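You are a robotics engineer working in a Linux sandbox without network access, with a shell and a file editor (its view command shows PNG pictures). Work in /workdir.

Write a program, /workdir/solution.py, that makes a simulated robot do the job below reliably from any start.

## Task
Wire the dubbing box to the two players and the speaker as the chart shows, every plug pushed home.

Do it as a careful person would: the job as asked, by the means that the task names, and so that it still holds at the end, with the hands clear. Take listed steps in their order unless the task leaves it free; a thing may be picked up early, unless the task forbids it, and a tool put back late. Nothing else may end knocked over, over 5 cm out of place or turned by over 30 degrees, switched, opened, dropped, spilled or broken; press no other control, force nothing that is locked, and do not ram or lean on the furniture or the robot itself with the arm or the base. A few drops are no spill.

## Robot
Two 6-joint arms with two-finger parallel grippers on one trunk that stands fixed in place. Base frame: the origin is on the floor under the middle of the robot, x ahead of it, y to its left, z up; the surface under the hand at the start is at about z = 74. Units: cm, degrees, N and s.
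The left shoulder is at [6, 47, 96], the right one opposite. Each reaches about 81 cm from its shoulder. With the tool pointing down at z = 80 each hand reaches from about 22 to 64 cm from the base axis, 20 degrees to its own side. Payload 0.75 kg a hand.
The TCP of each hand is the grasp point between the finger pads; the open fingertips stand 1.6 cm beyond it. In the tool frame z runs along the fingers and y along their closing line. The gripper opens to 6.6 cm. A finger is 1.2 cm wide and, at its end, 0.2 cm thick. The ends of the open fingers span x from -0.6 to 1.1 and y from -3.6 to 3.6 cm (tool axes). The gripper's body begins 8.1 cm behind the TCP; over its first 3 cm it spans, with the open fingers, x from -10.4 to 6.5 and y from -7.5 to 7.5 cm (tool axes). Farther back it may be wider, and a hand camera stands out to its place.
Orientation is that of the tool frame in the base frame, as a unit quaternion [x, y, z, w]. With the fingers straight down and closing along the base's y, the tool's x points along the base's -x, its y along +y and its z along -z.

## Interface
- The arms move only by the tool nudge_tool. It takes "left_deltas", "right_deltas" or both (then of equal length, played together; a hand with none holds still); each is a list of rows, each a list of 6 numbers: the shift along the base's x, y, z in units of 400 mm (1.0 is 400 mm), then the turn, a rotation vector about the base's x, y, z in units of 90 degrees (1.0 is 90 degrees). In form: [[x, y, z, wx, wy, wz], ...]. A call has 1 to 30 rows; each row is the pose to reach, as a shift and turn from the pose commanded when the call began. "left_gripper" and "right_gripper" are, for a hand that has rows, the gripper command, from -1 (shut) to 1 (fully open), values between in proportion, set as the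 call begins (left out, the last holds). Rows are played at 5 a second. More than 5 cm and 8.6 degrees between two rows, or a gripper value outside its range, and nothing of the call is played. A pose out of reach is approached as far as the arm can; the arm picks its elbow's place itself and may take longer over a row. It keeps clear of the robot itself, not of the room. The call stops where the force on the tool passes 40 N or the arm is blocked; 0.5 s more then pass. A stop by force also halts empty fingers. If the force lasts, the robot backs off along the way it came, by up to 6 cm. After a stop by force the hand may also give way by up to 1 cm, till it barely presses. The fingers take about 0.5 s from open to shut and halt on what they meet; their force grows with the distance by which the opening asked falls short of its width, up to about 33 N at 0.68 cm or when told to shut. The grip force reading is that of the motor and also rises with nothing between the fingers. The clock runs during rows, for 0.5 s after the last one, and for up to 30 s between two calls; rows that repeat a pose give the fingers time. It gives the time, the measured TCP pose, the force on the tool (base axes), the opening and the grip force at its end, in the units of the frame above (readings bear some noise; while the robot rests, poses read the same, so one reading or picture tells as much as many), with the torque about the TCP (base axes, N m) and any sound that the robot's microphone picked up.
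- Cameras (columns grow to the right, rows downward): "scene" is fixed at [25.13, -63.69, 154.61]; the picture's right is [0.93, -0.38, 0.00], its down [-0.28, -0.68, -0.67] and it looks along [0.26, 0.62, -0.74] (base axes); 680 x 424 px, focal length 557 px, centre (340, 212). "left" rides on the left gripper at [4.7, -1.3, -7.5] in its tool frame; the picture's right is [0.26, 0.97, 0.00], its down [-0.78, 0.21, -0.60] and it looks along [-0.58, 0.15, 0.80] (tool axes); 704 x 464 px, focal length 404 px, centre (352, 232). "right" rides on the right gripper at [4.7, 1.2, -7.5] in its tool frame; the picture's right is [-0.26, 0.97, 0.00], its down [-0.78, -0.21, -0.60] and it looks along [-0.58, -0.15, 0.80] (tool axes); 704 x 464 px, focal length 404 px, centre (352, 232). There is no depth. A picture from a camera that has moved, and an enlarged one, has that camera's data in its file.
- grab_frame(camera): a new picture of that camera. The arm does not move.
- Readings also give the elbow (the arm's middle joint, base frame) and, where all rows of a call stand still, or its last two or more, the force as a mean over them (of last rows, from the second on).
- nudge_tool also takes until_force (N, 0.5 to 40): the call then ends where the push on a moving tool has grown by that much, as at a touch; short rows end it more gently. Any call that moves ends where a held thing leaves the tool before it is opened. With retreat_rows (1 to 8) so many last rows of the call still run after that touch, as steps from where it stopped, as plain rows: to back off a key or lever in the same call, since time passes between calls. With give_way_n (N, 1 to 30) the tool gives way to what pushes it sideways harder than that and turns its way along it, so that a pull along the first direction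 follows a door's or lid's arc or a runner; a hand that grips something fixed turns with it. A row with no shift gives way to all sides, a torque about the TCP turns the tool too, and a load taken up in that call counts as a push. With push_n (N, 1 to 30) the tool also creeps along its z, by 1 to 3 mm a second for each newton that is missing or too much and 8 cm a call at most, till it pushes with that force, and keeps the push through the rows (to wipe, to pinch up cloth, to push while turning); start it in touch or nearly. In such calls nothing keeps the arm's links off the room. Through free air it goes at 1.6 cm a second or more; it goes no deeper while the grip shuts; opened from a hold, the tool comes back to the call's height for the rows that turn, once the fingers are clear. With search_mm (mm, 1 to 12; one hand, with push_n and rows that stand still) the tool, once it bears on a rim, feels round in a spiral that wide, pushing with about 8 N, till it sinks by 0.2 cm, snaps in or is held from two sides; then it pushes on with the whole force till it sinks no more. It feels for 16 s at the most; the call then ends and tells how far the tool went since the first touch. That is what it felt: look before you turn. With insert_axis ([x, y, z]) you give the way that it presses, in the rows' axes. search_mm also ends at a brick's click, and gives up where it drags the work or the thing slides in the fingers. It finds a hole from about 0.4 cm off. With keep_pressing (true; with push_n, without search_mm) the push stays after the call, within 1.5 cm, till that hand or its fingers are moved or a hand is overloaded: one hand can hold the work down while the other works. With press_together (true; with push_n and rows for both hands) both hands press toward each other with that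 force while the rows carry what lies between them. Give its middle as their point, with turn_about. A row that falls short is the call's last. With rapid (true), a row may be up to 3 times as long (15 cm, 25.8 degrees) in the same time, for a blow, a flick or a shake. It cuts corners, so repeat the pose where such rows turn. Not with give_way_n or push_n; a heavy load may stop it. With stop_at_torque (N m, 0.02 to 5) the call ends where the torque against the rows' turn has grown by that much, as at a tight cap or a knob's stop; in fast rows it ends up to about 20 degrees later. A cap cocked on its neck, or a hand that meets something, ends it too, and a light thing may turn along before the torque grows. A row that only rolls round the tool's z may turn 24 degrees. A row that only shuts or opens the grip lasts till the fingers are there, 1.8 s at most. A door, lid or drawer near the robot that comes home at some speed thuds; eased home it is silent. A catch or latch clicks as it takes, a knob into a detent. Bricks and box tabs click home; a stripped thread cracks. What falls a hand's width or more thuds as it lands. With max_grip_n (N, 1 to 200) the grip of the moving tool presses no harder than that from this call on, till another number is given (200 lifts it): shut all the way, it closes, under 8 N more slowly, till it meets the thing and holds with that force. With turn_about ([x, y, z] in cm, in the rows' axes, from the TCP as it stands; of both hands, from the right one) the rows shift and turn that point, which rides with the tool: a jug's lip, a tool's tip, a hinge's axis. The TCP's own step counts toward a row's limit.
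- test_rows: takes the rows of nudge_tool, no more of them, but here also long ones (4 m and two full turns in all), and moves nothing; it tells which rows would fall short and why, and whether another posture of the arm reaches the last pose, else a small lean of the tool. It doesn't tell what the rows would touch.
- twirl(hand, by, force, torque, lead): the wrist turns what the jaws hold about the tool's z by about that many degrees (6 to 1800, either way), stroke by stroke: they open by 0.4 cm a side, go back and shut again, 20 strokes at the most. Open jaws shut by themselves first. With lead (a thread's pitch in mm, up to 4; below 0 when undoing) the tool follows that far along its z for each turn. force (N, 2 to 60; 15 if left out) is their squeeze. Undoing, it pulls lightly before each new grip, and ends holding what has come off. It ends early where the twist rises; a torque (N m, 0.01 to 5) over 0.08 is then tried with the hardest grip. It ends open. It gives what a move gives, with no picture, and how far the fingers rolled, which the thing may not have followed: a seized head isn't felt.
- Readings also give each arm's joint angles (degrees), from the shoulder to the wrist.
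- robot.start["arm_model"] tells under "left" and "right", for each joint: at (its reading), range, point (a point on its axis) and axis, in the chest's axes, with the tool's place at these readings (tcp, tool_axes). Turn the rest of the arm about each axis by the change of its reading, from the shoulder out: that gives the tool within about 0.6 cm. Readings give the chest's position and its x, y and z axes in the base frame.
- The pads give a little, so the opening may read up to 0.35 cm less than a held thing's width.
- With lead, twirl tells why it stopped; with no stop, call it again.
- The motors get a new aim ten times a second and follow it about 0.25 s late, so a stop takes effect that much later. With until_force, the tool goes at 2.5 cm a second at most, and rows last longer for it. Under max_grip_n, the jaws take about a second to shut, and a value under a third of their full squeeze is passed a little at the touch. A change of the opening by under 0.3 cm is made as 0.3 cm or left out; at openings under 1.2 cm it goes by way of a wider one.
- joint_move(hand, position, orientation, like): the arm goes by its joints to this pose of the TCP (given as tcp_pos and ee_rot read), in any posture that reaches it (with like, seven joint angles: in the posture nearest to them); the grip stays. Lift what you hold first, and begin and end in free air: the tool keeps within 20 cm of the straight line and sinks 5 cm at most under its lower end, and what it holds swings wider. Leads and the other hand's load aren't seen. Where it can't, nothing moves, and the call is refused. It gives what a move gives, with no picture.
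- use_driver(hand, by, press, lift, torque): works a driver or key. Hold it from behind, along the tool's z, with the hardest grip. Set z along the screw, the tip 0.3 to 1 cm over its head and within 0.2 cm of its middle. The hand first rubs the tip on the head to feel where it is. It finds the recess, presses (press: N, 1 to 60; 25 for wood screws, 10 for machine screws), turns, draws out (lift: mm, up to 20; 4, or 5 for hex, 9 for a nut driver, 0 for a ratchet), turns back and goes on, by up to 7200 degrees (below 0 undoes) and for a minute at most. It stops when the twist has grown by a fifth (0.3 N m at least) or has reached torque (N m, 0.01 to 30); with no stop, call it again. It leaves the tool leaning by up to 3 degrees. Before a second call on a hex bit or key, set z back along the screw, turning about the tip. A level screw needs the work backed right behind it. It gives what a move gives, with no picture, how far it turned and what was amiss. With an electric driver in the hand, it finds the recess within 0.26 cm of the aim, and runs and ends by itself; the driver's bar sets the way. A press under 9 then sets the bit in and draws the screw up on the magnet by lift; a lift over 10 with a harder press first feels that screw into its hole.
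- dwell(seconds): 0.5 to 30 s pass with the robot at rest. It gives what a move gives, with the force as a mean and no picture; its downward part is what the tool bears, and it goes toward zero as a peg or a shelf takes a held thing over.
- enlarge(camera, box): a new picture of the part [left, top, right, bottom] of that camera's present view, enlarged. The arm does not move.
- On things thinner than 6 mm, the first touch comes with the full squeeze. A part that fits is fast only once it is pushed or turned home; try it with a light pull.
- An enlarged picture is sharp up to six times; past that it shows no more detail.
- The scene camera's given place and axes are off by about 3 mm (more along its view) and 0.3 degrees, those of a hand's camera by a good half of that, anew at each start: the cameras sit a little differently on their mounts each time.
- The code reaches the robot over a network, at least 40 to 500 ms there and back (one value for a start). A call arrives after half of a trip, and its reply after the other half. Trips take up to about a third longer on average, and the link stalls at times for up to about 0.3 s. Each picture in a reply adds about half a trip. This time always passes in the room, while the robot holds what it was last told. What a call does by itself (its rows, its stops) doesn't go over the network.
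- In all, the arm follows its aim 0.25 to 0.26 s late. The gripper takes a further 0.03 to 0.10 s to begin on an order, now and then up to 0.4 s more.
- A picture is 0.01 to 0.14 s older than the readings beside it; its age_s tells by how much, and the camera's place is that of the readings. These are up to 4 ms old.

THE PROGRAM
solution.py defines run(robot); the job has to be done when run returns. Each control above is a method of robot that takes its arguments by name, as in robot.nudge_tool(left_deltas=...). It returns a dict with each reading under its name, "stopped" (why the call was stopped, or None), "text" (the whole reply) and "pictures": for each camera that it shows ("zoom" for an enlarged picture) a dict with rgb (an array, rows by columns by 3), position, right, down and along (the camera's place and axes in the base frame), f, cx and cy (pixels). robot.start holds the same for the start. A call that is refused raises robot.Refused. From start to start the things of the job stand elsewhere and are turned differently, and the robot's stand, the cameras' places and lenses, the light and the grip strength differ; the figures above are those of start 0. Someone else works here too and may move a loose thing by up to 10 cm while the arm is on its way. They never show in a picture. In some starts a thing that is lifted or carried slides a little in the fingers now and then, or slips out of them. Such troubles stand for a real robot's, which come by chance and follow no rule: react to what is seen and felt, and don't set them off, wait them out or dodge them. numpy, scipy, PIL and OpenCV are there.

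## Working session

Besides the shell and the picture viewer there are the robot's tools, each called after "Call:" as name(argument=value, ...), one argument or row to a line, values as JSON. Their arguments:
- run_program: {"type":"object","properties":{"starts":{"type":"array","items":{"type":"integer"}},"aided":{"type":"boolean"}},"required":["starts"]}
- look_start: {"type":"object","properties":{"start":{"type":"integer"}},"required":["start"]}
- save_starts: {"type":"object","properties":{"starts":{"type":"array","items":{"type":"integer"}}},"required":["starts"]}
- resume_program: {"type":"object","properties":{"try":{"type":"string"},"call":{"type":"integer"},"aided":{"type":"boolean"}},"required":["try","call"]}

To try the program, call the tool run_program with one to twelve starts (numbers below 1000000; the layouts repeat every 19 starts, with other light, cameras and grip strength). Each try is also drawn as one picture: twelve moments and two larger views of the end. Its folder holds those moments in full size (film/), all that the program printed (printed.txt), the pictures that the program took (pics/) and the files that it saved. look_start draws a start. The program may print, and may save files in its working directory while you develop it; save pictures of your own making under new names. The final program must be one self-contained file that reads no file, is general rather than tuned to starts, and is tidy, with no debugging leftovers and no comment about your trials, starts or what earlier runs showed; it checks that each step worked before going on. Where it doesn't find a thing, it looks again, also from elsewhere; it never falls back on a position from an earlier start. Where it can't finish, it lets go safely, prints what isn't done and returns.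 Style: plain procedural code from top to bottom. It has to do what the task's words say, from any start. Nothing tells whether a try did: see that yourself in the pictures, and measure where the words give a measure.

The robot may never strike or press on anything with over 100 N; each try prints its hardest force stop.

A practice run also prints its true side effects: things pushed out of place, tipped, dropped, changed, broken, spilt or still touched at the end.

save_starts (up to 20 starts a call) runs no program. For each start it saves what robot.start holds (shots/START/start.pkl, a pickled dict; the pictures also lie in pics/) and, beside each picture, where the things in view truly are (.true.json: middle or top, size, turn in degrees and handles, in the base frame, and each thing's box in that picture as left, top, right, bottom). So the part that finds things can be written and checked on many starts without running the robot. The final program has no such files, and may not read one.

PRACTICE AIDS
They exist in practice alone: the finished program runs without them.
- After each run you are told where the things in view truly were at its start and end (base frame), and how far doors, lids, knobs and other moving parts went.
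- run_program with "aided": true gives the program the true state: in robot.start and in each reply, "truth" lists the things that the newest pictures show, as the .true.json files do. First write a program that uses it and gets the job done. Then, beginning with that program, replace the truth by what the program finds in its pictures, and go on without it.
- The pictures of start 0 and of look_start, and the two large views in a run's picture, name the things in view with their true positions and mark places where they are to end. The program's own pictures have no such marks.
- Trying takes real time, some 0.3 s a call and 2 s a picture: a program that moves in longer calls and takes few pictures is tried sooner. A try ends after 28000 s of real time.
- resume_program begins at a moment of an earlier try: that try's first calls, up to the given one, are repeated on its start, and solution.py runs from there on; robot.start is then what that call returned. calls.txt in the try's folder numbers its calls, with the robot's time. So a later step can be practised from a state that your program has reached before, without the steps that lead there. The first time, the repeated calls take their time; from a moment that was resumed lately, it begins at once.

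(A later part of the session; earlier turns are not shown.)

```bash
                  for p, axes in (forward(arm, postures), forward(arm, postures - arm["error"][:6])))
    return np.min([room_from_units(cell, true), room_from_robot(arm, true), room_from_robot(arm, read)], (0, -1))


def awkwardness(cell, arm, p, axes, points=None, margin=0.4):
    """What speaks against a tool pose: a stretched arm, a straight wrist, little room. Infinite if it can't be had."""
    q = inverse(arm, p, axes)
    if np.any(q < JOINT_LOW) or np.any(q > JOINT_HIGH):
        return np.inf
    cost = np.sum(np.maximum(1 - np.minimum(q - JOINT_LOW, JOINT_HIGH - q) / np.radians([15, 5, 18, 15, 16, 15]), 0) ** 2)
    if points is None:
        return 2 * cost
    spare = room(cell, arm, q, points) - margin
    return 2 * cost + 2 * max(1 - spare / 0.8, 0) ** 2 if spare > 0 else np.inf


def place_tcp(arm, postures, places):
    """Change the postures' three big joints so that the TCP comes to these places."""
    q = np.array(postures, float)
    for _ in range(8):
        p = forward(arm, q[:, None] + 1e-4 * np.eye(4, 6, -1))[0]
        slopes = (p[:, 1:] - p[:, :1]) / 1e-4
        step = np.linalg.solve(slopes @ slopes.transpose(0, 2, 1) + 4 * np.eye(3), slopes @ (places - p[:, 0])[..., None])
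        q[:, :3] += np.clip(step[..., 0], -0.3, 0.3)
        q[:, 2] = np.maximum(q[:, 2], JOINT_LOW[2] - 0.1)
    return q


def route(arm, stops, step):
    """Postures from stop to stop: the TCP goes straight and the wrist's joints turn evenly."""
    path = [stops[0]]
    for first, last in zip(stops, stops[1:]):
        ends = forward(arm, np.array([first, last]))[0]
        count = int(np.ceil(max(np.linalg.norm(ends[1] - ends[0]) / step, np.abs(last - first).max() / 0.125) - 0.02))
        if count:
            path += list(place_tcp(arm, np.linspace(first, last, count + 1), np.linspace(*ends, count + 1))[1:])
    return np.array(path + [stops[-1]] * (len(path) == 1))


def travel(cell, arm, p, axes, opening=None):
    """Bring the tool to a pose by a way that keeps clear of everything, with the other arm out of the way."""
    for other in cell["arms"].values():
        if other is not arm and not other["parked"] and not park(cell, other):
            return False
    arm["parked"] = False
    return go_round(cell, arm, p, axes, opening)


def go_round(cell, arm, p, axes, opening):
    ends = np.array([joints(arm), inverse(arm, p, axes)])
    places = forward(arm, ends)[0]
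    points = hand_points(max(arm["opening"], opening or 0))
    if arm["held"]:
        points = np.vstack([points, arm["held"]["middle"] + PIN_TIP * arm["held"]["axis"]])
    at_ends = np.minimum(room(cell, arm, ends, points), 2.0) - 0.2
    cruise = cell["table"] + CRUISE_HEIGHT * (np.linalg.norm((places[1] - places[0])[:2]) > 7)
    ways = []
    for lift, back in sorted(product((0, 4, 8, 13, 20), (0, 3, 7, 12)), key=lambda way: 1.3 * way[0] + way[1]):
        via = places.copy()
        via[:, 2] = np.maximum(places[:, 2], cruise + lift)
        via[:, 0] += np.clip(middle_line(cell) - places[:, 0], -back, back)
        path = route(arm, [ends[0], *place_tcp(arm, ends, via), ends[1]], 2.5 if arm["held"] else 3.8)
        gone = np.linalg.norm(forward(arm, path)[0][:, None] - places, axis=-1)
        wanted = np.minimum((at_ends + 0.15 * gone).min(1), 2.0)
        ways.append((np.min(room(cell, arm, path, points) - wanted), path))
        if ways[-1][0] > 0:
            break
    spare, path = max(ways, key=lambda way: way[0])
    if len(ways) > 1: D("   way", len(ways), lift, back, spare)  #DBG
    return spare > -1.5 and follow(arm, path, opening=opening)


def park(cell, arm):
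    arm["parked"] = go_round(cell, arm, *parking_pose(arm), None)
    return arm["parked"]


def parking_pose(arm):
    return arm["shoulder"] + [22, -7 * arm["side"], 6], tool_frame(0, 0)


def middle_line(cell):
    """The x half way between the robot's platform and the units."""
    return (PLATFORM_FRONT + cell["units"][2, 0]) / 2


def vantage(cell, arm, spot, distance, heading, lean, opening):
    """The tool pose, as near as may be to the one described, from which the spot shows between the fingers."""
    points, sight = hand_points(opening), unit([0.6, 0, 2.0] - arm["eye"])
    changes = np.array(list(product((0, 25, -25, 50, -50, 90, -90, 135, -135, 180), (0, 12, -12, 24, -24, 36, 48),
                                    (0, 15, -15, 30, -30), (0, 3, 7))))
    costs = np.abs(changes) @ [1 / 40, 1 / 20, 1 / 15, 1 / 5]
    for k in np.argsort(costs, kind="stable"):
        axes = tool_frame(*np.radians(changes[k, :3]) + [heading, lean, 0])
        eye = spot - (distance + changes[k, 3]) * axes @ sight
        p = eye - axes @ arm["eye"]
        if (axes @ sight)[2] < -0.6 and awkwardness(cell, arm, p, axes, points, 1.0) < 3:
            line = np.linspace(spot, eye, 12)[2:]
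            if min(room_from_robot(arm, line).min(), room_from_units(cell, line).min()) > 0.3:
                return costs[k], p, axes
    return np.inf, None, None
EOF
cat > src/p5_handling.py <<'EOF'


# ---------------------------------------------------------------- planning grasps

PLUGGING_LEANS = np.radians([25, 31, 37, 20])       # between the fingers and the normal to a plug that can be pushed in
OTHER_LEANS = np.radians([12, 0, -12, -25])
PICK_OPENING = 2.3


def lean_of(held):
    return np.arctan2(held["axis"][2], -held["axis"][0])


def ideal_hold(lean, backwards=False, along=-0.3):
    """A plug's pose in the tool frame when it is taken with this lean, so far along its body."""
    axis = np.array([-np.cos(lean), 0, np.sin(lean)]) * (-1 if backwards else 1)
    return {"middle": GRIP_POINT - along * axis, "axis": axis}


def holding_pose(held, middle, axis, roll):
    """The tool pose that gives a held plug this middle and axis, with the hand rolled about the plug."""
    in_tool = unit([0, 1, 0] - held["axis"][1] * held["axis"]) * -np.sign(held["axis"][0])
    in_room = turn_matrix(roll * axis) @ unit(np.cross(UP, axis))
    axes = np.stack([axis, in_room, np.cross(axis, in_room)], 1) @ [held["axis"], in_tool, np.cross(held["axis"], in_tool)]
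    return middle - axes @ held["middle"], axes


def above_table(cell, p, axes, gap):
    """The tool pose, raised if need be till the open fingertips are that far above the table."""
    lowest = (p + hand_points(PICK_OPENING)[:8] @ axes.T)[:, 2].min()
    return p + max(cell["table"] + gap - lowest, 0) * UP, axes


def best_roll(cell, arm, held, middle, axis, rolls, price):
    """The cost and the roll of the best way to hold a plug at a pose; price is the cost of a radian's roll, squared."""
    points, best = hand_points(PICK_OPENING), (np.inf, 0.0)
    for roll in sorted(np.radians(rolls), key=abs):
        if price * roll**2 < best[0]:
            p, axes = holding_pose(held, middle, axis, roll)
            cost = price * roll**2 + 0.5 * awkwardness(cell, arm, p - 2 * axis + 2 * UP, axes)
            if cost < best[0]:
                best = min(best, (cost + awkwardness(cell, arm, p, axes, points), roll))
    return best


def picking(cell, arm, held, plug):
    return best_roll(cell, arm, held, plug["middle"], plug["axis"], (0, 7, -7, 14, -14), 40)


def plugging(cell, arm, held, k):
    axis = level(cell["units"][SOCKET_UNIT[k], 2])
    return best_roll(cell, arm, held, cell["sockets"][k] - BODY_FRONT * axis, axis, range(-45, 46, 5), 3)


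def plan_move(cell, plugs, sockets):
    """Choose the plug to take next, the arm and grasp for it, and its socket.

    Where the arm that can reach a socket can't take the plug as it lies, the plug is first laid down elsewhere."""
    arms = cell["arms"].values()
    goals = [{"cost": plugging(cell, arm, ideal_hold(lean), k)[0] + 3 * abs(lean - PLUGGING_LEANS[0]),
              "plugger": arm, "lean": lean, "socket": k} for arm, lean, k in product(arms, PLUGGING_LEANS, sockets)]
    goals = [goal for goal in goals if goal["cost"] < min(g["cost"] for g in goals if g["socket"] == goal["socket"]) + 3]
    plans = []
    for plug in plugs if goals else []:
        def far(goal):
            return 0.02 * np.linalg.norm(plug["middle"] - cell["sockets"][goal["socket"]])

        options = []
        for goal in goals:
            cost, roll = picking(cell, goal["plugger"], ideal_hold(goal["lean"]), plug)
            options.append(dict(goal, cost=goal["cost"] + far(goal) + cost, arm=goal["plugger"], direct=True,
                                grasp=(goal["lean"], False, roll)))
        if min(option["cost"] for option in options) == np.inf:
            goal = min(goals, key=lambda goal: goal["cost"] + 4 * far(goal))
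            for arm, lean, backwards in product(arms, np.r_[PLUGGING_LEANS, OTHER_LEANS], (False, True)):
                cost, roll = picking(cell, arm, ideal_hold(lean, backwards), plug)
                options.append(dict(goal, cost=cost + abs(lean - 0.4) + 2 * backwards - 5 + 9 * (arm is goal["plugger"]),
                                    arm=arm, direct=False, grasp=(lean, backwards, roll)))
        plan = dict(min(options, key=lambda option: option["cost"]), plug=plug)
        plan["cost"] += 10 * (1 - plug["sureness"]) + 8 * plug["failures"]
        plans.append(plan)
    return min(plans, key=lambda plan: plan["cost"], default=None)


def plan_laying(cell, arm, plan):
    """A free place and a pose in which to lay the held plug down, for the plugging arm to take it from there."""
    colour, origin = plan["plug"]["colour"], plan["plug"]["middle"]
    ends = cell["sockets"][list(cell["wiring"][colour])]
    fixed = [cell["sockets"][k] for k in cell["wiring"][colour] if k in cell["plugged"]]
    others = [spot for spots in cell["last seen"].values() for spot in spots]
    options = []
    for x, y, heading in product(middle_line(cell) + np.arange(-9, 10, 3), range(-30, 31, 4), np.radians(range(-90, 91, 30))):
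        spot = np.array([x, y, cell["table"] + BODY_RADIUS])
        tethered = any(np.linalg.norm(spot - end) > max(np.linalg.norm(origin - end) - 3, np.linalg.norm(ends[0] - ends[1]) + 12)
                       for end in fixed)
        trailing = unit(spot - origin + 6 * plan["plug"]["axis"])
        cost = 0.02 * np.linalg.norm(spot - origin) + 0.05 * np.linalg.norm(spot - cell["sockets"][plan["socket"]])
        cost += 0.25 * max(18 - clearance(cell, spot), 0) + 0.8 * (1 - trailing @ level(heading)) + 20 * tethered
        options.append((cost + sum(0.6 * max(8 - np.linalg.norm(spot - other), 0) for other in others), spot, heading))
    best = (np.inf, None, None)
    for cost, spot, heading in sorted(options, key=lambda option: option[0]):
        if cost > best[0] - 0.3:
            break
        laying, roll = best_roll(cell, arm, arm["held"], spot, level(heading), range(-36, 37, 12), 3)
        cost += laying
        for swing, weight in ((0, 0.6), (0.6, 0.25), (-0.6, 0.25)):
            if cost < best[0]:
                taking = picking(cell, plan["plugger"], ideal_hold(plan["lean"]), {"middle": spot, "axis": level(heading + swing)})
                cost += weight * (min(taking[0], 6) if swing else taking[0])
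        if cost < best[0]:
            best = (cost, spot, holding_pose(arm["held"], spot, level(heading), roll))
            chosen = (np.degrees(heading), np.degrees(roll))  #DBG
    if best[1] is not None: D("  lay at", best[1], np.array(chosen), "cost", best[0])  #DBG
    return best[1:]


# ---------------------------------------------------------------- taking and laying down

def look_down(cell, spot):
    """A picture of the table round a spot, by whichever arm has the better view of it."""
    options = [(vantage(cell, arm, spot, 28, 0, np.radians(-12), FULL_OPENING), arm) for arm in cell["arms"].values()
               if arm["side"] * spot[1] > -16]
    (cost, p, axes), arm = min(options, key=lambda option: option[0][0] + 1.5 * option[1]["parked"])
    return look(arm) if cost < np.inf and travel(cell, arm, p, axes, FULL_OPENING) else None


def loose_plugs(cell, view, colour):
    """The plugs of a colour in a picture, without those that sit in sockets."""
    seated = [cell["sockets"][k] - BODY_FRONT * level(cell["units"][SOCKET_UNIT[k], 2]) for k in cell["plugged"]]
    return [plug for plug in find_lying(cell, view, colour)
            if all(np.linalg.norm(np.cross(spot - view["at"], unit(plug["middle"] - view["at"]))) > 1.3 for spot in seated)]


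def look_closely(cell, arm, plug, backwards):
    """The plug as seen from just above it, or None if it is not there."""
    heading = bearing(plug["axis"]) + np.pi * backwards
    cost, p, axes = vantage(cell, arm, plug["middle"], 15, heading, 0, 5.0)
    if cost == np.inf or not travel(cell, arm, p, axes, 5.0):
        return None
    found = loose_plugs(cell, look(arm), plug["colour"])
    D("  close", cost, [(f["middle"], int(np.degrees(bearing(f["axis"]))), round(float(f["sureness"]), 2)) for f in found], TRUE(plug["colour"]))  #DBG
    found = [(np.linalg.norm(other["middle"] - plug["middle"]), other) for other in found]
    gap, nearest = min(found, key=lambda pair: pair[0] - 10 * pair[1]["sureness"], default=(np.inf, None))
    return dict(nearest, failures=plug["failures"]) if gap < 5 else None


def grip_place(plug):
    """How far along its body a plug is best taken, and how much of other cords lies in the fingers' way there."""
    view = plug["sights"][0][0]
    mask = lead_mask(view, view["f"] / np.linalg.norm(view["at"] - plug["middle"]))
    places = np.array([-0.3, -0.6, 0.0, -0.9, -1.15])
    taken = np.array([clutter(view, mask, plug["middle"] + s * plug["axis"], plug["axis"], 0.85) for s in places])
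    best = np.argmin(taken + 0.1 * np.abs(places + 0.3))
    return places[best], taken[best]


def pick_up(cell, arm, plug, lean, backwards, roll):
    """Take a lying plug by its body and lift it."""
    along, taken = grip_place(plug)
    held = dict(ideal_hold(lean, backwards, along), colour=plug["colour"])
    p, axes = holding_pose(held, plug["middle"], plug["axis"], roll)
    if not travel(cell, arm, p + 1.3 * (UP - axes[:, 2]), axes, 3.0):
        return False
    view = look(arm)
    sight = (view, colour_signal(view, plug["colour"])[0])
    again = fit_lying(cell, plug["sights"] + [sight], plug["colour"], plug["middle"], plug["axis"])
    D("  pick along", along, "clutter", taken, "refit", again["middle"] - plug["middle"], "h", again["middle"][2] - cell["table"], "pitch", again["axis"][2], again["match"], plug["match"])  #DBG
    if again["match"] < 0.62 * plug["match"]:
        return False
    p, axes = above_table(cell, *holding_pose(held, again["middle"] - 0.1 * UP, again["axis"], roll), -0.3)
    for _ in range(3):
        if not move(arm, (p + 1.4 * UP, axes), opening=PICK_OPENING):
            return False
        if abs((tool_pose(arm)[0] - p - 1.4 * UP) @ axes[:, 1]) < 0.2:
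            break
    if not move(arm, (p, axes), step=0.6, load=np.zeros(6)):
        return False
    short = (tool_pose(arm)[0] - p)[2]
    D("  down", tool_pose(arm)[0] - p, arm["force"])  #DBG
    if short > 0.65 or not grip(arm, 0) or not 0.95 < arm["opening"] < 1.4:
        D("  bad grip", short, arm["opening"])  #DBG
        let_go(arm)
        return False
    arm["held"] = dict(held, middle=held["middle"] - max(short, 0) * UP @ axes)
    return shift_tool(arm, 2 * (UP - axes[:, 2]), step=1.0) and measure_held(arm)


def let_go(arm):
    """Open the fingers a little and draw them back."""
    arm["held"] = None
    grip(arm, max(PICK_OPENING, arm["opening"]))
    return shift_tool(arm, 1.5 * UP - 2.5 * tool_pose(arm)[1][:, 2], step=1.0)


def lay_down(cell, arm, plan):
    """Lay the held plug on the table: at a handy place, or failing that, where the hand is."""
    spot, pose = plan_laying(cell, arm, plan)
    if pose is None or not travel(cell, arm, pose[0] + 3 * UP, pose[1]):
        p, axes = tool_pose(arm)
        shift_tool(arm, np.array([np.clip(middle_line(cell) - p[0], -6, 6), 0, 0]))
        p = tool_pose(arm)[0]
        spot = np.r_[p[:2], cell["table"] + BODY_RADIUS]
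        pose = (spot, axes)
    move(arm, above_table(cell, *pose, 0.4), step=0.8, load=np.zeros(6))
    cell["last seen"][arm["held"]["colour"]].append(spot)
    let_go(arm)


def tow(cell, plug):
    """Draw a plug that can't be taken as it lies out into the open by its cord."""
    view = look_down(cell, plug["middle"] - 7 * plug["axis"])
    if view is None:
        return False
    cord = trace_cord(cell, view, plug)
    mask = lead_mask(view, view["f"] / (view["at"][2] - cell["table"]))
    options = []
    for k in range(2, len(cord) - 1):
        piece = {"middle": cord[k] + 0.3 * UP, "axis": unit(cord[k - 1] - cord[k + 1])}
        cost = 0.15 * k + 10 * clutter(view, mask, cord[k], piece["axis"], 0.6)
        for arm, lean, backwards in product(cell["arms"].values(), np.radians([0, 20, -20]), (False, True)):
            if all(cost < option[0] for option in options):
                held = ideal_hold(lean, backwards, 0.0)
                taking, roll = best_roll(cell, arm, held, piece["middle"], piece["axis"], (0, 6, -6), 80)
                options.append((cost + taking + abs(lean) + 0.5 * arm["parked"], k, arm, piece,
                                holding_pose(held, piece["middle"], piece["axis"], roll)))
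    cost, k, arm, piece, (p, axes) = min(options, key=lambda option: option[0], default=[np.inf] * 4 + [(0, 0)])
    D("  tow", len(cord), cost, k, piece)  #DBG
    if cost == np.inf:
        return False
    points, pulls = hand_points(PICK_OPENING), []
    for length, heading in product((9, 13, 17), np.radians(range(0, 360, 20))):
        pull = length * level(heading)
        towards = piece["middle"] + pull - plug["middle"]
        drawn = max(np.linalg.norm(towards) - k + SLEEVE_END, 0)
        after = plug["middle"] + drawn * unit(towards)
        cost = max(awkwardness(cell, arm, p + part * pull + lift * UP, axes, points) for part, lift in ((0.4, 2), (1, 0)))
        pulls.append((cost + 0.3 * max(abs(after[0] - middle_line(cell)) - 4, 0) + 0.5 * max(7 - drawn, 0)
                      + 0.1 * max(12 - abs(after[1]), abs(after[1]) - 35, 0) + 0.08 * length, pull))
    cost, pull = min(pulls, key=lambda option: option[0])
    D("  pull", cost, pull)  #DBG
    if cost == np.inf or not travel(cell, arm, p + 2.5 * UP, axes, PICK_OPENING):
        return False
    p, axes = above_table(cell, p - UP, axes, -0.3)
    taken = move(arm, (p + UP, axes)) and move(arm, (p, axes), step=0.5, load=np.zeros(6)) and grip(arm, 0)
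    D("  cord grip", tool_pose(arm)[0] - p, arm["opening"], arm["force"])  #DBG
    if taken and 0.08 < arm["opening"] < 0.5:
        taken = move(arm, (p + 2 * UP, axes), (p + pull + 2 * UP, axes), (p + pull + UP, axes), step=1.2)
        cell["last seen"][plug["colour"]].append(plug["middle"] + 0.7 * pull)
    return let_go(arm) and taken


# ---------------------------------------------------------------- plugging in

def sits_well(held):
    """Whether a plug sits deep enough in the fingers, and stands out of them far enough, to be pushed in."""
    offset = GRIP_POINT - held["middle"]
    along = offset @ held["axis"]
    return -1.45 < along < 0.35 and (offset - along * held["axis"])[2] > -0.6 and 0.2 < lean_of(held) < 0.85


def pin_offset(arm, socket):
    """Where the held plug's tip is from the socket's mouth: into the panel, to the left, up."""
    p, axes = tool_pose(arm)
    return (p + axes @ (arm["held"]["middle"] + PIN_TIP * arm["held"]["axis"]) - socket["place"]) @ socket["axes"]


def pin_pose(arm, socket, offset):
    into = socket["axes"][:, 0]
    return holding_pose(arm["held"], socket["place"] + socket["axes"] @ offset - PIN_TIP * into, into, socket["roll"])


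def press(arm, socket, offset, force, step=0.25):
    """Move the held plug's tip to that offset from the socket's mouth, pushing inward with so many newtons more."""
    tip = arm["held"]["middle"] + PIN_TIP * arm["held"]["axis"]
    done = move(arm, pin_pose(arm, socket, offset), step=step, load=lead_for(arm, tip, force * socket["axes"][:, 0]))
    socket["snapped"] |= "snap" in arm["told"]
    D("    press", force, pin_offset(arm, socket), arm["force"] @ socket["axes"])  #DBG
    return done


def ease_off(arm):
    follow(arm, [joints(arm)] * 4, load=np.zeros(6))


def enter(arm, socket):
    """Line the pin up with the hole and start it in."""
    for _ in range(6):
        if not move(arm, pin_pose(arm, socket, [-0.35, 0, 0])):
            return False
        D("    hover", pin_offset(arm, socket))  #DBG
        if np.linalg.norm(pin_offset(arm, socket)[1:]) < 0.08:
            break
    for force in (1.5, 4, 7):
        if not press(arm, socket, [0.6, 0, 0], force, step=0.5):
            return False
        depth, *aside = pin_offset(arm, socket)
        if depth > 0.55:
            return True
        if np.linalg.norm(aside) > 0.28:
            break
    return depth > 0.4


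def push_home(arm, socket):
    """Push harder step by step till the plug snaps home."""
    force = 4.0
    for _ in range(14):
        last = socket["snapped"]
        before = pin_offset(arm, socket)
        force += 2
        if not press(arm, socket, before + [0.4, 0, 0], force) or last or force > 28:
            break
        force += 2 * (pin_offset(arm, socket)[0] - before[0] < 0.2 and not socket["snapped"])
    ease_off(arm)


def plug_in(cell, arm, k):
    """Carry the held plug to a socket, push it home and let go of it."""
    heading = cell["units"][SOCKET_UNIT[k], 2]
    socket = {"place": cell["sockets"][k], "axes": about(2, heading), "snapped": False}
    into, panel = level(heading), None
    for attempt in range(6):
        cost, socket["roll"] = plugging(cell, arm, arm["held"], k)
        if cost == np.inf or not sits_well(arm["held"]):
            D("  can't plug", cost, sits_well(arm["held"]))  #DBG
            return False
        standoff = np.array([-1.5, -0.55 * arm["side"], -0.6])
        pose = pin_pose(arm, socket, about(0, socket["roll"]) @ standoff)
        if attempt == 0 and not travel(cell, arm, pose[0] - 2 * into + 2 * UP, pose[1]):
            return False
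        if not (arm["opening"] > 0.9 and move(arm, pose) and measure_held(arm) and sits_well(arm["held"])):
            return False
        view = look_enlarged(arm, socket["place"], 3.0)
        place, seen = measure_collar(view, socket["place"], heading, SOCKET_SHADE[k])
        D("  collar", SOCKET_NAME[k], (place - cell["sockets"][k]) @ socket["axes"], seen, "roll", np.degrees(socket["roll"]), "cost", cost, np.degrees(joints(arm)).round())  #DBG
        if seen < 0.33:
            continue
        ray = unit(place - view["at"])
        socket["place"] = place + ray * (0.15 if panel is None else (panel - place @ into) / (ray @ into))
        if enter(arm, socket):
            push_home(arm, socket)
            measure_held(arm)
            D("  HOME", arm["hand"], arm["held"]["colour"], k, attempt, socket["snapped"], pin_offset(arm, socket))  #DBG
            if socket["snapped"]:
                cell["plugged"].add(k)
                let_go(arm)
                return True
        else:
            ease_off(arm)
            look_enlarged(arm, socket["place"], 3.0)  #DBG
            panel = socket["place"] @ into + np.clip(pin_offset(arm, socket)[0] - 0.03, -0.3, 0.3)
        press(arm, socket, pin_offset(arm, socket) * [0, 1, 1] - [1, 0, 0], 0, step=0.5)
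    return False
EOF
cat > src/p6_job.py <<'EOF'


# ---------------------------------------------------------------- the job

# The wiring chart: each lead's two sockets. The leads are listed in the order in which they are laid.
CHART = {"red": ("tape RIGHT", "port 1"), "white": ("tape LEFT", "port 2"), "yellow": ("video VIDEO", "port 6"),
         "blue": ("video LEFT", "port 5"), "orange": ("video RIGHT", "port 4"), "green": ("speaker INPUT", "port 3")}

# Poses of the left hand from which it surveys the units (x, y, z, heading, lean, roll); the right hand's are mirrored.
SURVEY = [(28, 38, 97, 0, 10, 0), (28, 25, 100, -40, 0, 0), (30, 20, 92, -45, 25, 0),
          (31, 2, 92, -15, 20, -30), (30, 10, 95, 35, 10, 0), (30, 22, 90, 0, 25, 15)]


def survey(cell):
    """Look at the units from several sides with both hands; find the sockets and the arms' errors."""
    for arm in cell["arms"].values():
        arm["parked"] = move(arm, parking_pose(arm), step=3.5, opening=FULL_OPENING)
    cell["views"] = []
    for arm in cell["arms"].values():
        views = []
        for pose in np.array(SURVEY) * [1, arm["side"], 1, arm["side"], 1, arm["side"]]:
            move(arm, (pose[:3], tool_frame(*np.radians(pose[3:]))), step=3.5)
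            views.append(look(arm))
            views[-1]["collars"] = find_collars(views[-1])
        arm["parked"] = move(arm, parking_pose(arm), step=3.5)
        arm["cast"] = white_balance(views)
        cell["views"] += views
    ok = calibrate(cell)
    D("survey", ok, "table", cell["table"], cell["sightings"], (cell["units"] * [1, 1, 57.3]).ravel(), cell["fit"][1].mean())  #DBG
    for a in cell["arms"].values(): D("   ", a["error"] * np.r_[[57.3] * 6, 1, 1, 1, [57.3] * 3])  #DBG
    return ok and np.bincount(SOCKET_UNIT, cell["sightings"]).min() >= 2


def table_spots(cell):
    return [np.array([middle_line(cell) - 3, y, cell["table"]]) for y in (34, 14, -6, -24, -42)]


def find_plugs(cell, colour, count, mirages):
    """Look for a lead's loose plugs: where they were last seen and, if none is there, all over the table."""
    spots = cell["last seen"][colour]
    plugs, visited = [], []
    elsewhere = sorted(table_spots(cell), key=lambda spot: min([np.linalg.norm(spot - s) for s in spots] + [99]))
    for number, spot in enumerate(spots[::-1] + elsewhere + [spot + [8, 9, 0] for spot in elsewhere]):
        sure = sum(plug["sureness"] > 0.8 for plug in plugs)
        if sure >= count or (sure and number >= len(spots)) or (plugs and number >= len(spots) + 2):
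            break
        if all(np.linalg.norm(spot - other) > 8 for other in visited):
            visited.append(spot)
            view = look_down(cell, spot)
            for plug in loose_plugs(cell, view, colour) if view else []:
                same = [other for other in plugs if np.linalg.norm(plug["middle"] - other["middle"]) < 1.2]
                if plug["sureness"] > 0.9 or all(np.linalg.norm(plug["middle"] - other) > 1.5 for other in mirages):
                    if not same:
                        plugs.append(plug)
                    elif plug["sureness"] > same[0]["sureness"]:
                        same[0].update(plug)
    plugs = sorted(plugs, key=lambda plug: -plug["sureness"])
    D(" found", colour, len(visited), [(f["middle"].round(1), int(np.degrees(bearing(f["axis"]))), round(float(f["sureness"]), 2)) for f in plugs], TRUE(colour))  #DBG
    return plugs[:count]


def wire_lead(cell, colour):
    """Plug in the ends of one lead that are still loose."""
    mirages, failed = [], []
    for _ in range(12):
        SAVE(cell)  #DBG
        sockets = [k for k in cell["wiring"][colour] if k not in cell["plugged"]]
        plugs = find_plugs(cell, colour, len(sockets), mirages) if sockets else []
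        for plug in plugs:
            plug["failures"] = sum(np.linalg.norm(plug["middle"] - spot) < 2 for spot in failed)
        plan = plan_move(cell, plugs, sockets)
        if plan is None:
            return
        plug, arm = plan["plug"], plan["arm"]
        cell["last seen"][colour] = [other["middle"] for other in plugs if other is not plug] + [plug["middle"]]
        if plan["cost"] < np.inf:
            plug = look_closely(cell, arm, plug, plan["grasp"][1])
            if plug is None:
                mirages.append(plan["plug"]["middle"])
                continue
            plan = plan_move(cell, [plug], sockets)
        D(" PLAN", colour, plan["arm"]["hand"], "direct" if plan["direct"] else "for " + plan["plugger"]["hand"], SOCKET_NAME[plan["socket"]], np.degrees(plan["grasp"]), plan["cost"])  #DBG
        if plan["cost"] == np.inf or plug["failures"] % 3 == 2:
            tow(cell, plug)
            failed.append(plug["middle"])
            continue
        if plan["arm"] is not arm:
            arm = plan["arm"]
            plug = look_closely(cell, arm, plug, plan["grasp"][1])
        if plug and pick_up(cell, arm, plug, *plan["grasp"]):
            if plan["direct"] and plug_in(cell, arm, plan["socket"]):
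                cell["last seen"][colour].pop()
        else:
            failed.append(plan["plug"]["middle"])
        if arm["held"] and arm["opening"] > 0.15:
            cell["last seen"][colour].pop()
            lay_down(cell, arm, plan)
        elif arm["held"]:
            D(" LOST")  #DBG
            cell["last seen"][colour].append(np.r_[(tool_pose(arm)[0] + plug["middle"])[:2] / 2, cell["table"]])
            let_go(arm)


def run(robot):
    cell = {"arms": {hand: new_arm(robot, hand) for hand in HANDS}, "table": 74.0, "plugged": set(),
            "wiring": {colour: [SOCKET_NAME.index(name) for name in names] for colour, names in CHART.items()},
            "last seen": {colour: [] for colour in CHART}}
    survey(cell)
    for spot in table_spots(cell):
        view = look_down(cell, spot)
        for colour in CHART if view else []:
            cell["last seen"][colour] += [plug["middle"] for plug in find_lying(cell, view, colour) if plug["sureness"] > 0.8]
    for colour in CHART:
        wire_lead(cell, colour)
    for arm in cell["arms"].values():
        park(cell, arm)
    D("END", sorted(cell["plugged"]), len(cell["plugged"]), "cpu", time.process_time())  #DBG
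EOF
python3 - <<'EOF'
s=open('/workdir/src/dbg.py').read()
s=s.replace('''    print("[%d %.0fs]" % (_S["n"], _S["clock"]), *a, file=_S["f"], flush=True)''','''    import re
    t = " ".join(str(x) for x in a).replace("array(", "").replace("]),", "]")
    t = t[:5] + re.sub(r"\\s+", " ", t[5:]).replace("[ ", "[").replace(" ]", "]").replace(" ,", ",")
    print("[%d %.0fs]" % (_S["n"], _S["clock"]), t, file=_S["f"], flush=True)''')
s=s.replace('''def TRUE(colour): return [(t["centre"], t["yaw"], t["tilt"]) for t in (_S["truth"] or []) if t["name"] == colour + " plug"]''','''def TRUE(colour): return [t["centre"] for t in (_S["truth"] or []) if t["name"] == colour + " plug"] or ""''')
open('/workdir/src/dbg.py','w').write(s)
EOF
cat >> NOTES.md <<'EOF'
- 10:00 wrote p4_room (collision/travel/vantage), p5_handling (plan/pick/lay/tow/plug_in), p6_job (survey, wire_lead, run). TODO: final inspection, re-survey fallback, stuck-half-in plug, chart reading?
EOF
python3 build.py dev; cd dev; python3 - <<'EOF'
from ld import *
cell,V,log=load('005_start1'); cell['plugged']=set(); cell['wiring']={c:[SOCKET_NAME.index(n) for n in v] for c,v in CHART.items()}; cell['last seen']={c:[] for c in CHART}
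for a in cell['arms'].values(): a.update(held=None,parked=True)
t=time.time()
for k in range(12):
    print(k,cell['sockets'][k],[ [(round(float(c),1),int(round(np.degrees(r)))) for c,r in [plugging(cell,a,ideal_hold(l),k) for l in PLUGGING_LEANS]] for a in cell['arms'].values()])
print(time.time()-t)
for c,x,y,h in [('red',47,-19,118),('blue',47.5,26,87),('green',26,25,93),('green',21,25,93),('white',23,-34,83),('red',50,-30,-170)]:
    t=time.time(); p=plan_move(cell,[dict(colour=c,middle=np.array([x,y,74.7]),axis=level(np.radians(h)),sureness=1,failures=0)],cell['wiring'][c])
    print(c,p['cost'],p['arm']['hand'],p['direct'],p['plugger']['hand'],p['socket'],np.degrees(p['grasp']),time.time()-t)
    if not p['direct'] and p['cost']<99:
        p['arm']['held']=ideal_hold(*p['grasp'][:2]); t=time.time(); plan_laying(cell,p['arm'],p); print(time.time()-t)
for s in table_spots(cell):
    t=time.time(); print([vantage(cell,a,s,28,0,np.radians(-12),6.6)[:2] for a in cell['arms'].values()],time.time()-t)
EOF
```

```text
/dev/vda        252G  1.8G   80G   3% /
0 [56.08 25.32 78.06] [[(1.3, 0), (0.9, 0), (0.9, 0), (3.8, -45)], [(inf, 0), (inf, 0), (inf, 0), (inf, 0)]]
1 [56.94  8.83 78.06] [[(0.8, -5), (0.9, 0), (0.9, 0), (1.2, -5)], [(inf, 0), (inf, 0), (inf, 0), (inf, 0)]]
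2 [56.96  4.33 78.06] [[(1.0, -15), (1.0, -10), (0.9, -5), (1.5, -20)], [(2.7, 35), (2.5, 30), (2.4, 25), (3.7, 40)]]
3 [56.91 -3.64 78.06] [[(2.5, -35), (2.2, -30), (1.9, -25), (3.1, -40)], [(1.1, 15), (1.0, 10), (1.0, 5), (1.6, 20)]]
4 [56.9  -7.64 78.06] [[(6.3, -45), (5.9, -40), (5.8, -35), (inf, -45)], [(0.8, 5), (0.9, 0), (0.9, 0), (1.2, 10)]]
5 [ 56.89 -11.64  78.06] [[(inf, 0), (inf, 0), (inf, -45), (inf, 0)], [(0.8, 0), (0.9, 0), (0.9, 0), (1.1, 0)]]
6 [ 56.87 -15.64  78.06] [[(inf, 0), (inf, 0), (inf, 0), (inf, 0)], [(0.8, 0), (0.9, 0), (0.9, 0), (1.1, 0)]]
7 [ 56.86 -19.64  78.06] [[(inf, 0), (inf, 0), (inf, 0), (inf, 0)], [(0.8, 0), (0.9, 0), (0.9, -5), (1.1, 0)]]
8 [ 56.85 -23.64  78.06] [[(inf, 0), (inf, 0), (inf, 0), (inf, 0)], [(0.8, 0), (0.9, -5), (1.0, -5), (1.1, 0)]]
9 [ 56.09 -33.34  78.06] [[(inf, 0), (inf, 0), (inf, 0), (inf, 0)], [(0.8, 0), (0.9, -5), (0.9, -5), (1.1, 0)]]
10 [ 54.96 -37.7   78.06] [[(inf, 0), (inf, 0), (inf, 0), (inf, 0)], [(0.8, -5), (1.0, -10), (1.0, -10), (1.1, 0)]]
11 [ 53.83 -42.06  78.06] [[(inf, 0), (inf, 0), (inf, 0), (inf, 0)], [(0.9, -10), (1.0, -10), (1.1, -10), (1.2, -5)]]
0.4448058605194092
red 2.7052032496201397 right True right 3 [25.  0. -7.] 0.10112881660461426
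blue -4.963667687001418 left False right 7 [25.  0.  0.] 0.1331942081451416
[0 0s]   lay at [37.09 -10. 74.71] [-60. 0.] cost 2.26
0.08169698715209961
green 2.3967799777756733 left True left 0 [31.  0.  7.] 0.08658599853515625
green 7.788404009757295 left False left 0 [ 0.  0. 14.] 0.14327692985534668
[0 0s]   lay at [37.09 26. 74.71] [30. 0.] cost 1.51
0.037317514419555664
white 6.826640076091621 right False right 4 [ 0.  0. 14.] 0.1395862102508545
[0 0s]   lay at [37.09 -2. 74.71] [90. 0.] cost 2.04
0.1666259765625
red 5.230222572348703 right False right 3 [-12.   0.   7.] 0.1411888599395752
[0 0s]   lay at [37.09 -2. 74.71] [90. -12.] cost 2.2
0.06423211097717285
[(np.float64(0.0), array([31.82, 31.92, 92.95])), (np.float64(5.825), array([20.65, 20.04, 91.51]))] 0.0379030704498291
[(np.float64(0.0), array([31.82, 11.92, 92.95])), (np.float64(2.0), array([31.74,  6.24, 91.34]))] 0.005681276321411133
[(np.float64(1.0), array([31.82, -3.12, 92.85])), (np.float64(0.0), array([31.74, -4.08, 92.91]))] 0.0034165382385253906
[(np.float64(3.05), array([ 24.18, -15.42,  88.01])), (np.float64(0.0), array([ 31.74, -22.08,  92.91]))] 0.011917829513549805
[(inf, None), (np.float64(0.0), array([ 31.74, -40.08,  92.91]))] 0.05109524726867676
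```

```bash
cd /workdir && ls -la . src dev runs && wc -l src/*.py
```

```text
.:
total 120
drwxr-xr-x  9 agent agent  4096 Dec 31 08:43 .
drwxr-xr-x 22 root  root   4096 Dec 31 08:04 ..
-rw-r--r--  1 agent agent   596 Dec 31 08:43 build.py
drwxr-xr-x  3 agent agent  4096 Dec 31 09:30 dev
drwxr-xr-x  2 agent agent  4096 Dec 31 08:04 pics
drwxr-xr-x 18 agent agent  4096 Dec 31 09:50 runs
drwxr-xr-x 22 agent agent  4096 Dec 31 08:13 shots
-rw-r--r--  1 agent agent 71773 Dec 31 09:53 solution.py
drwxr-xr-x  2 agent agent  4096 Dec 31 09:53 src
drwxr-xr-x  3 agent agent  4096 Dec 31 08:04 start0
drwxr-xr-x  2 agent agent  4096 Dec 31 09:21 view

dev:
total 1660
drwxr-xr-x 3 agent agent   4096 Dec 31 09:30 .
drwxr-xr-x 9 agent agent   4096 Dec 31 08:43 ..
drwxr-xr-x 2 agent agent   4096 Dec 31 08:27 __pycache__
-rw-r--r-- 1 agent agent 264703 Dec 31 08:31 cal0.pkl
-rw-r--r-- 1 agent agent 246173 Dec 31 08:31 cal6.pkl
-rw-r--r-- 1 agent agent 247711 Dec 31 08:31 cal8.pkl
-rw-r--r-- 1 agent agent   2420 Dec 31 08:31 discs.py
-rw-r--r-- 1 agent agent   2997 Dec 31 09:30 e1.py
-rw-r--r-- 1 agent agent    986 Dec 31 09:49 e2.py
-rw-r--r-- 1 agent agent   1014 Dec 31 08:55 ld.py
-rw-r--r-- 1 agent agent   2803 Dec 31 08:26 lib.py
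-rw-r--r-- 1 agent agent   1113 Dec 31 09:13 mont.py
-rw-r--r-- 1 agent agent 270901 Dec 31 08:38 obs0.pkl
-rw-r--r-- 1 agent agent 249685 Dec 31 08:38 obs6.pkl
-rw-r--r-- 1 agent agent 250747 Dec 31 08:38 obs8.pkl
-rw-r--r-- 1 agent agent   1478 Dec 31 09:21 plot.py
-rw-r--r-- 1 agent agent  71756 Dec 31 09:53 sol.py
-rw-r--r-- 1 agent agent    926 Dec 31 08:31 t1.py
-rw-r--r-- 1 agent agent   1290 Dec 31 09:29 t10.py
-rw-r--r-- 1 agent agent    607 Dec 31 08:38 t2.py
-rw-r--r-- 1 agent agent   1544 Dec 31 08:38 t3.py
-rw-r--r-- 1 agent agent   3007 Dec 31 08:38 t4.py
-rw-r--r-- 1 agent agent   1644 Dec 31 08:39 t5.py
-rw-r--r-- 1 agent agent    952 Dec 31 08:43 t6.py
-rw-r--r-- 1 agent agent    798 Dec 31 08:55 t7.py
-rw-r--r-- 1 agent agent   1504 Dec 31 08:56 t8.py
-rw-r--r-- 1 agent agent   2262 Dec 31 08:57 t9.py

runs:
total 72
drwxr-xr-x 18 agent agent 4096 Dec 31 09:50 .
drwxr-xr-x  9 agent agent 4096 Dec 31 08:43 ..
drwxr-xr-x  4 agent agent 4096 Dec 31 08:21 002_start0
drwxr-xr-x  4 agent agent 4096 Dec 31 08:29 003_start0
drwxr-xr-x  4 agent agent 4096 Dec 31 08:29 003_start6
drwxr-xr-x  4 agent agent 4096 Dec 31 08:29 003_start8
drwxr-xr-x  4 agent agent 4096 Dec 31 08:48 004_start1
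drwxr-xr-x  4 agent agent 4096 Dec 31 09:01 005_start1
drwxr-xr-x  4 agent agent 4096 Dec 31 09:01 005_start12
drwxr-xr-x  4 agent agent 4096 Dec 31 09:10 006_start1
drwxr-xr-x  4 agent agent 4096 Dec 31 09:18 007_start1
drwxr-xr-x  4 agent agent 4096 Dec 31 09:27 008_start1
drwxr-xr-x  4 agent agent 4096 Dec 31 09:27 008_start2
drwxr-xr-x  4 agent agent 4096 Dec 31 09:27 008_start3
drwxr-xr-x  4 agent agent 4096 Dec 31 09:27 008_start4
drwxr-xr-x  4 agent agent 4096 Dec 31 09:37 009_start1
drwxr-xr-x  4 agent agent 4096 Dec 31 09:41 010_start1
drwxr-xr-x  4 agent agent 4096 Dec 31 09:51 011_start13

src:
total 92
drwxr-xr-x 2 agent agent  4096 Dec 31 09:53 .
drwxr-xr-x 9 agent agent  4096 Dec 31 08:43 ..
-rw-r--r-- 1 agent agent  2330 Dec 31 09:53 dbg.py
-rw-r--r-- 1 agent agent 10751 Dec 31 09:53 p1_arm.py
-rw-r--r-- 1 agent agent 13071 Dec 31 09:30 p2_sockets.py
-rw-r--r-- 1 agent agent 13379 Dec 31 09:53 p3_plugs.py
-rw-r--r-- 1 agent agent  7661 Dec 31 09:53 p4_room.py
-rw-r--r-- 1 agent agent 18391 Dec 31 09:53 p5_handling.py
-rw-r--r-- 1 agent agent  6173 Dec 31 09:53 p6_job.py
   42 src/dbg.py
  255 src/p1_arm.py
  229 src/p2_sockets.py
  235 src/p3_plugs.py
  155 src/p4_room.py
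  353 src/p5_handling.py
  117 src/p6_job.py
 1386 total
```

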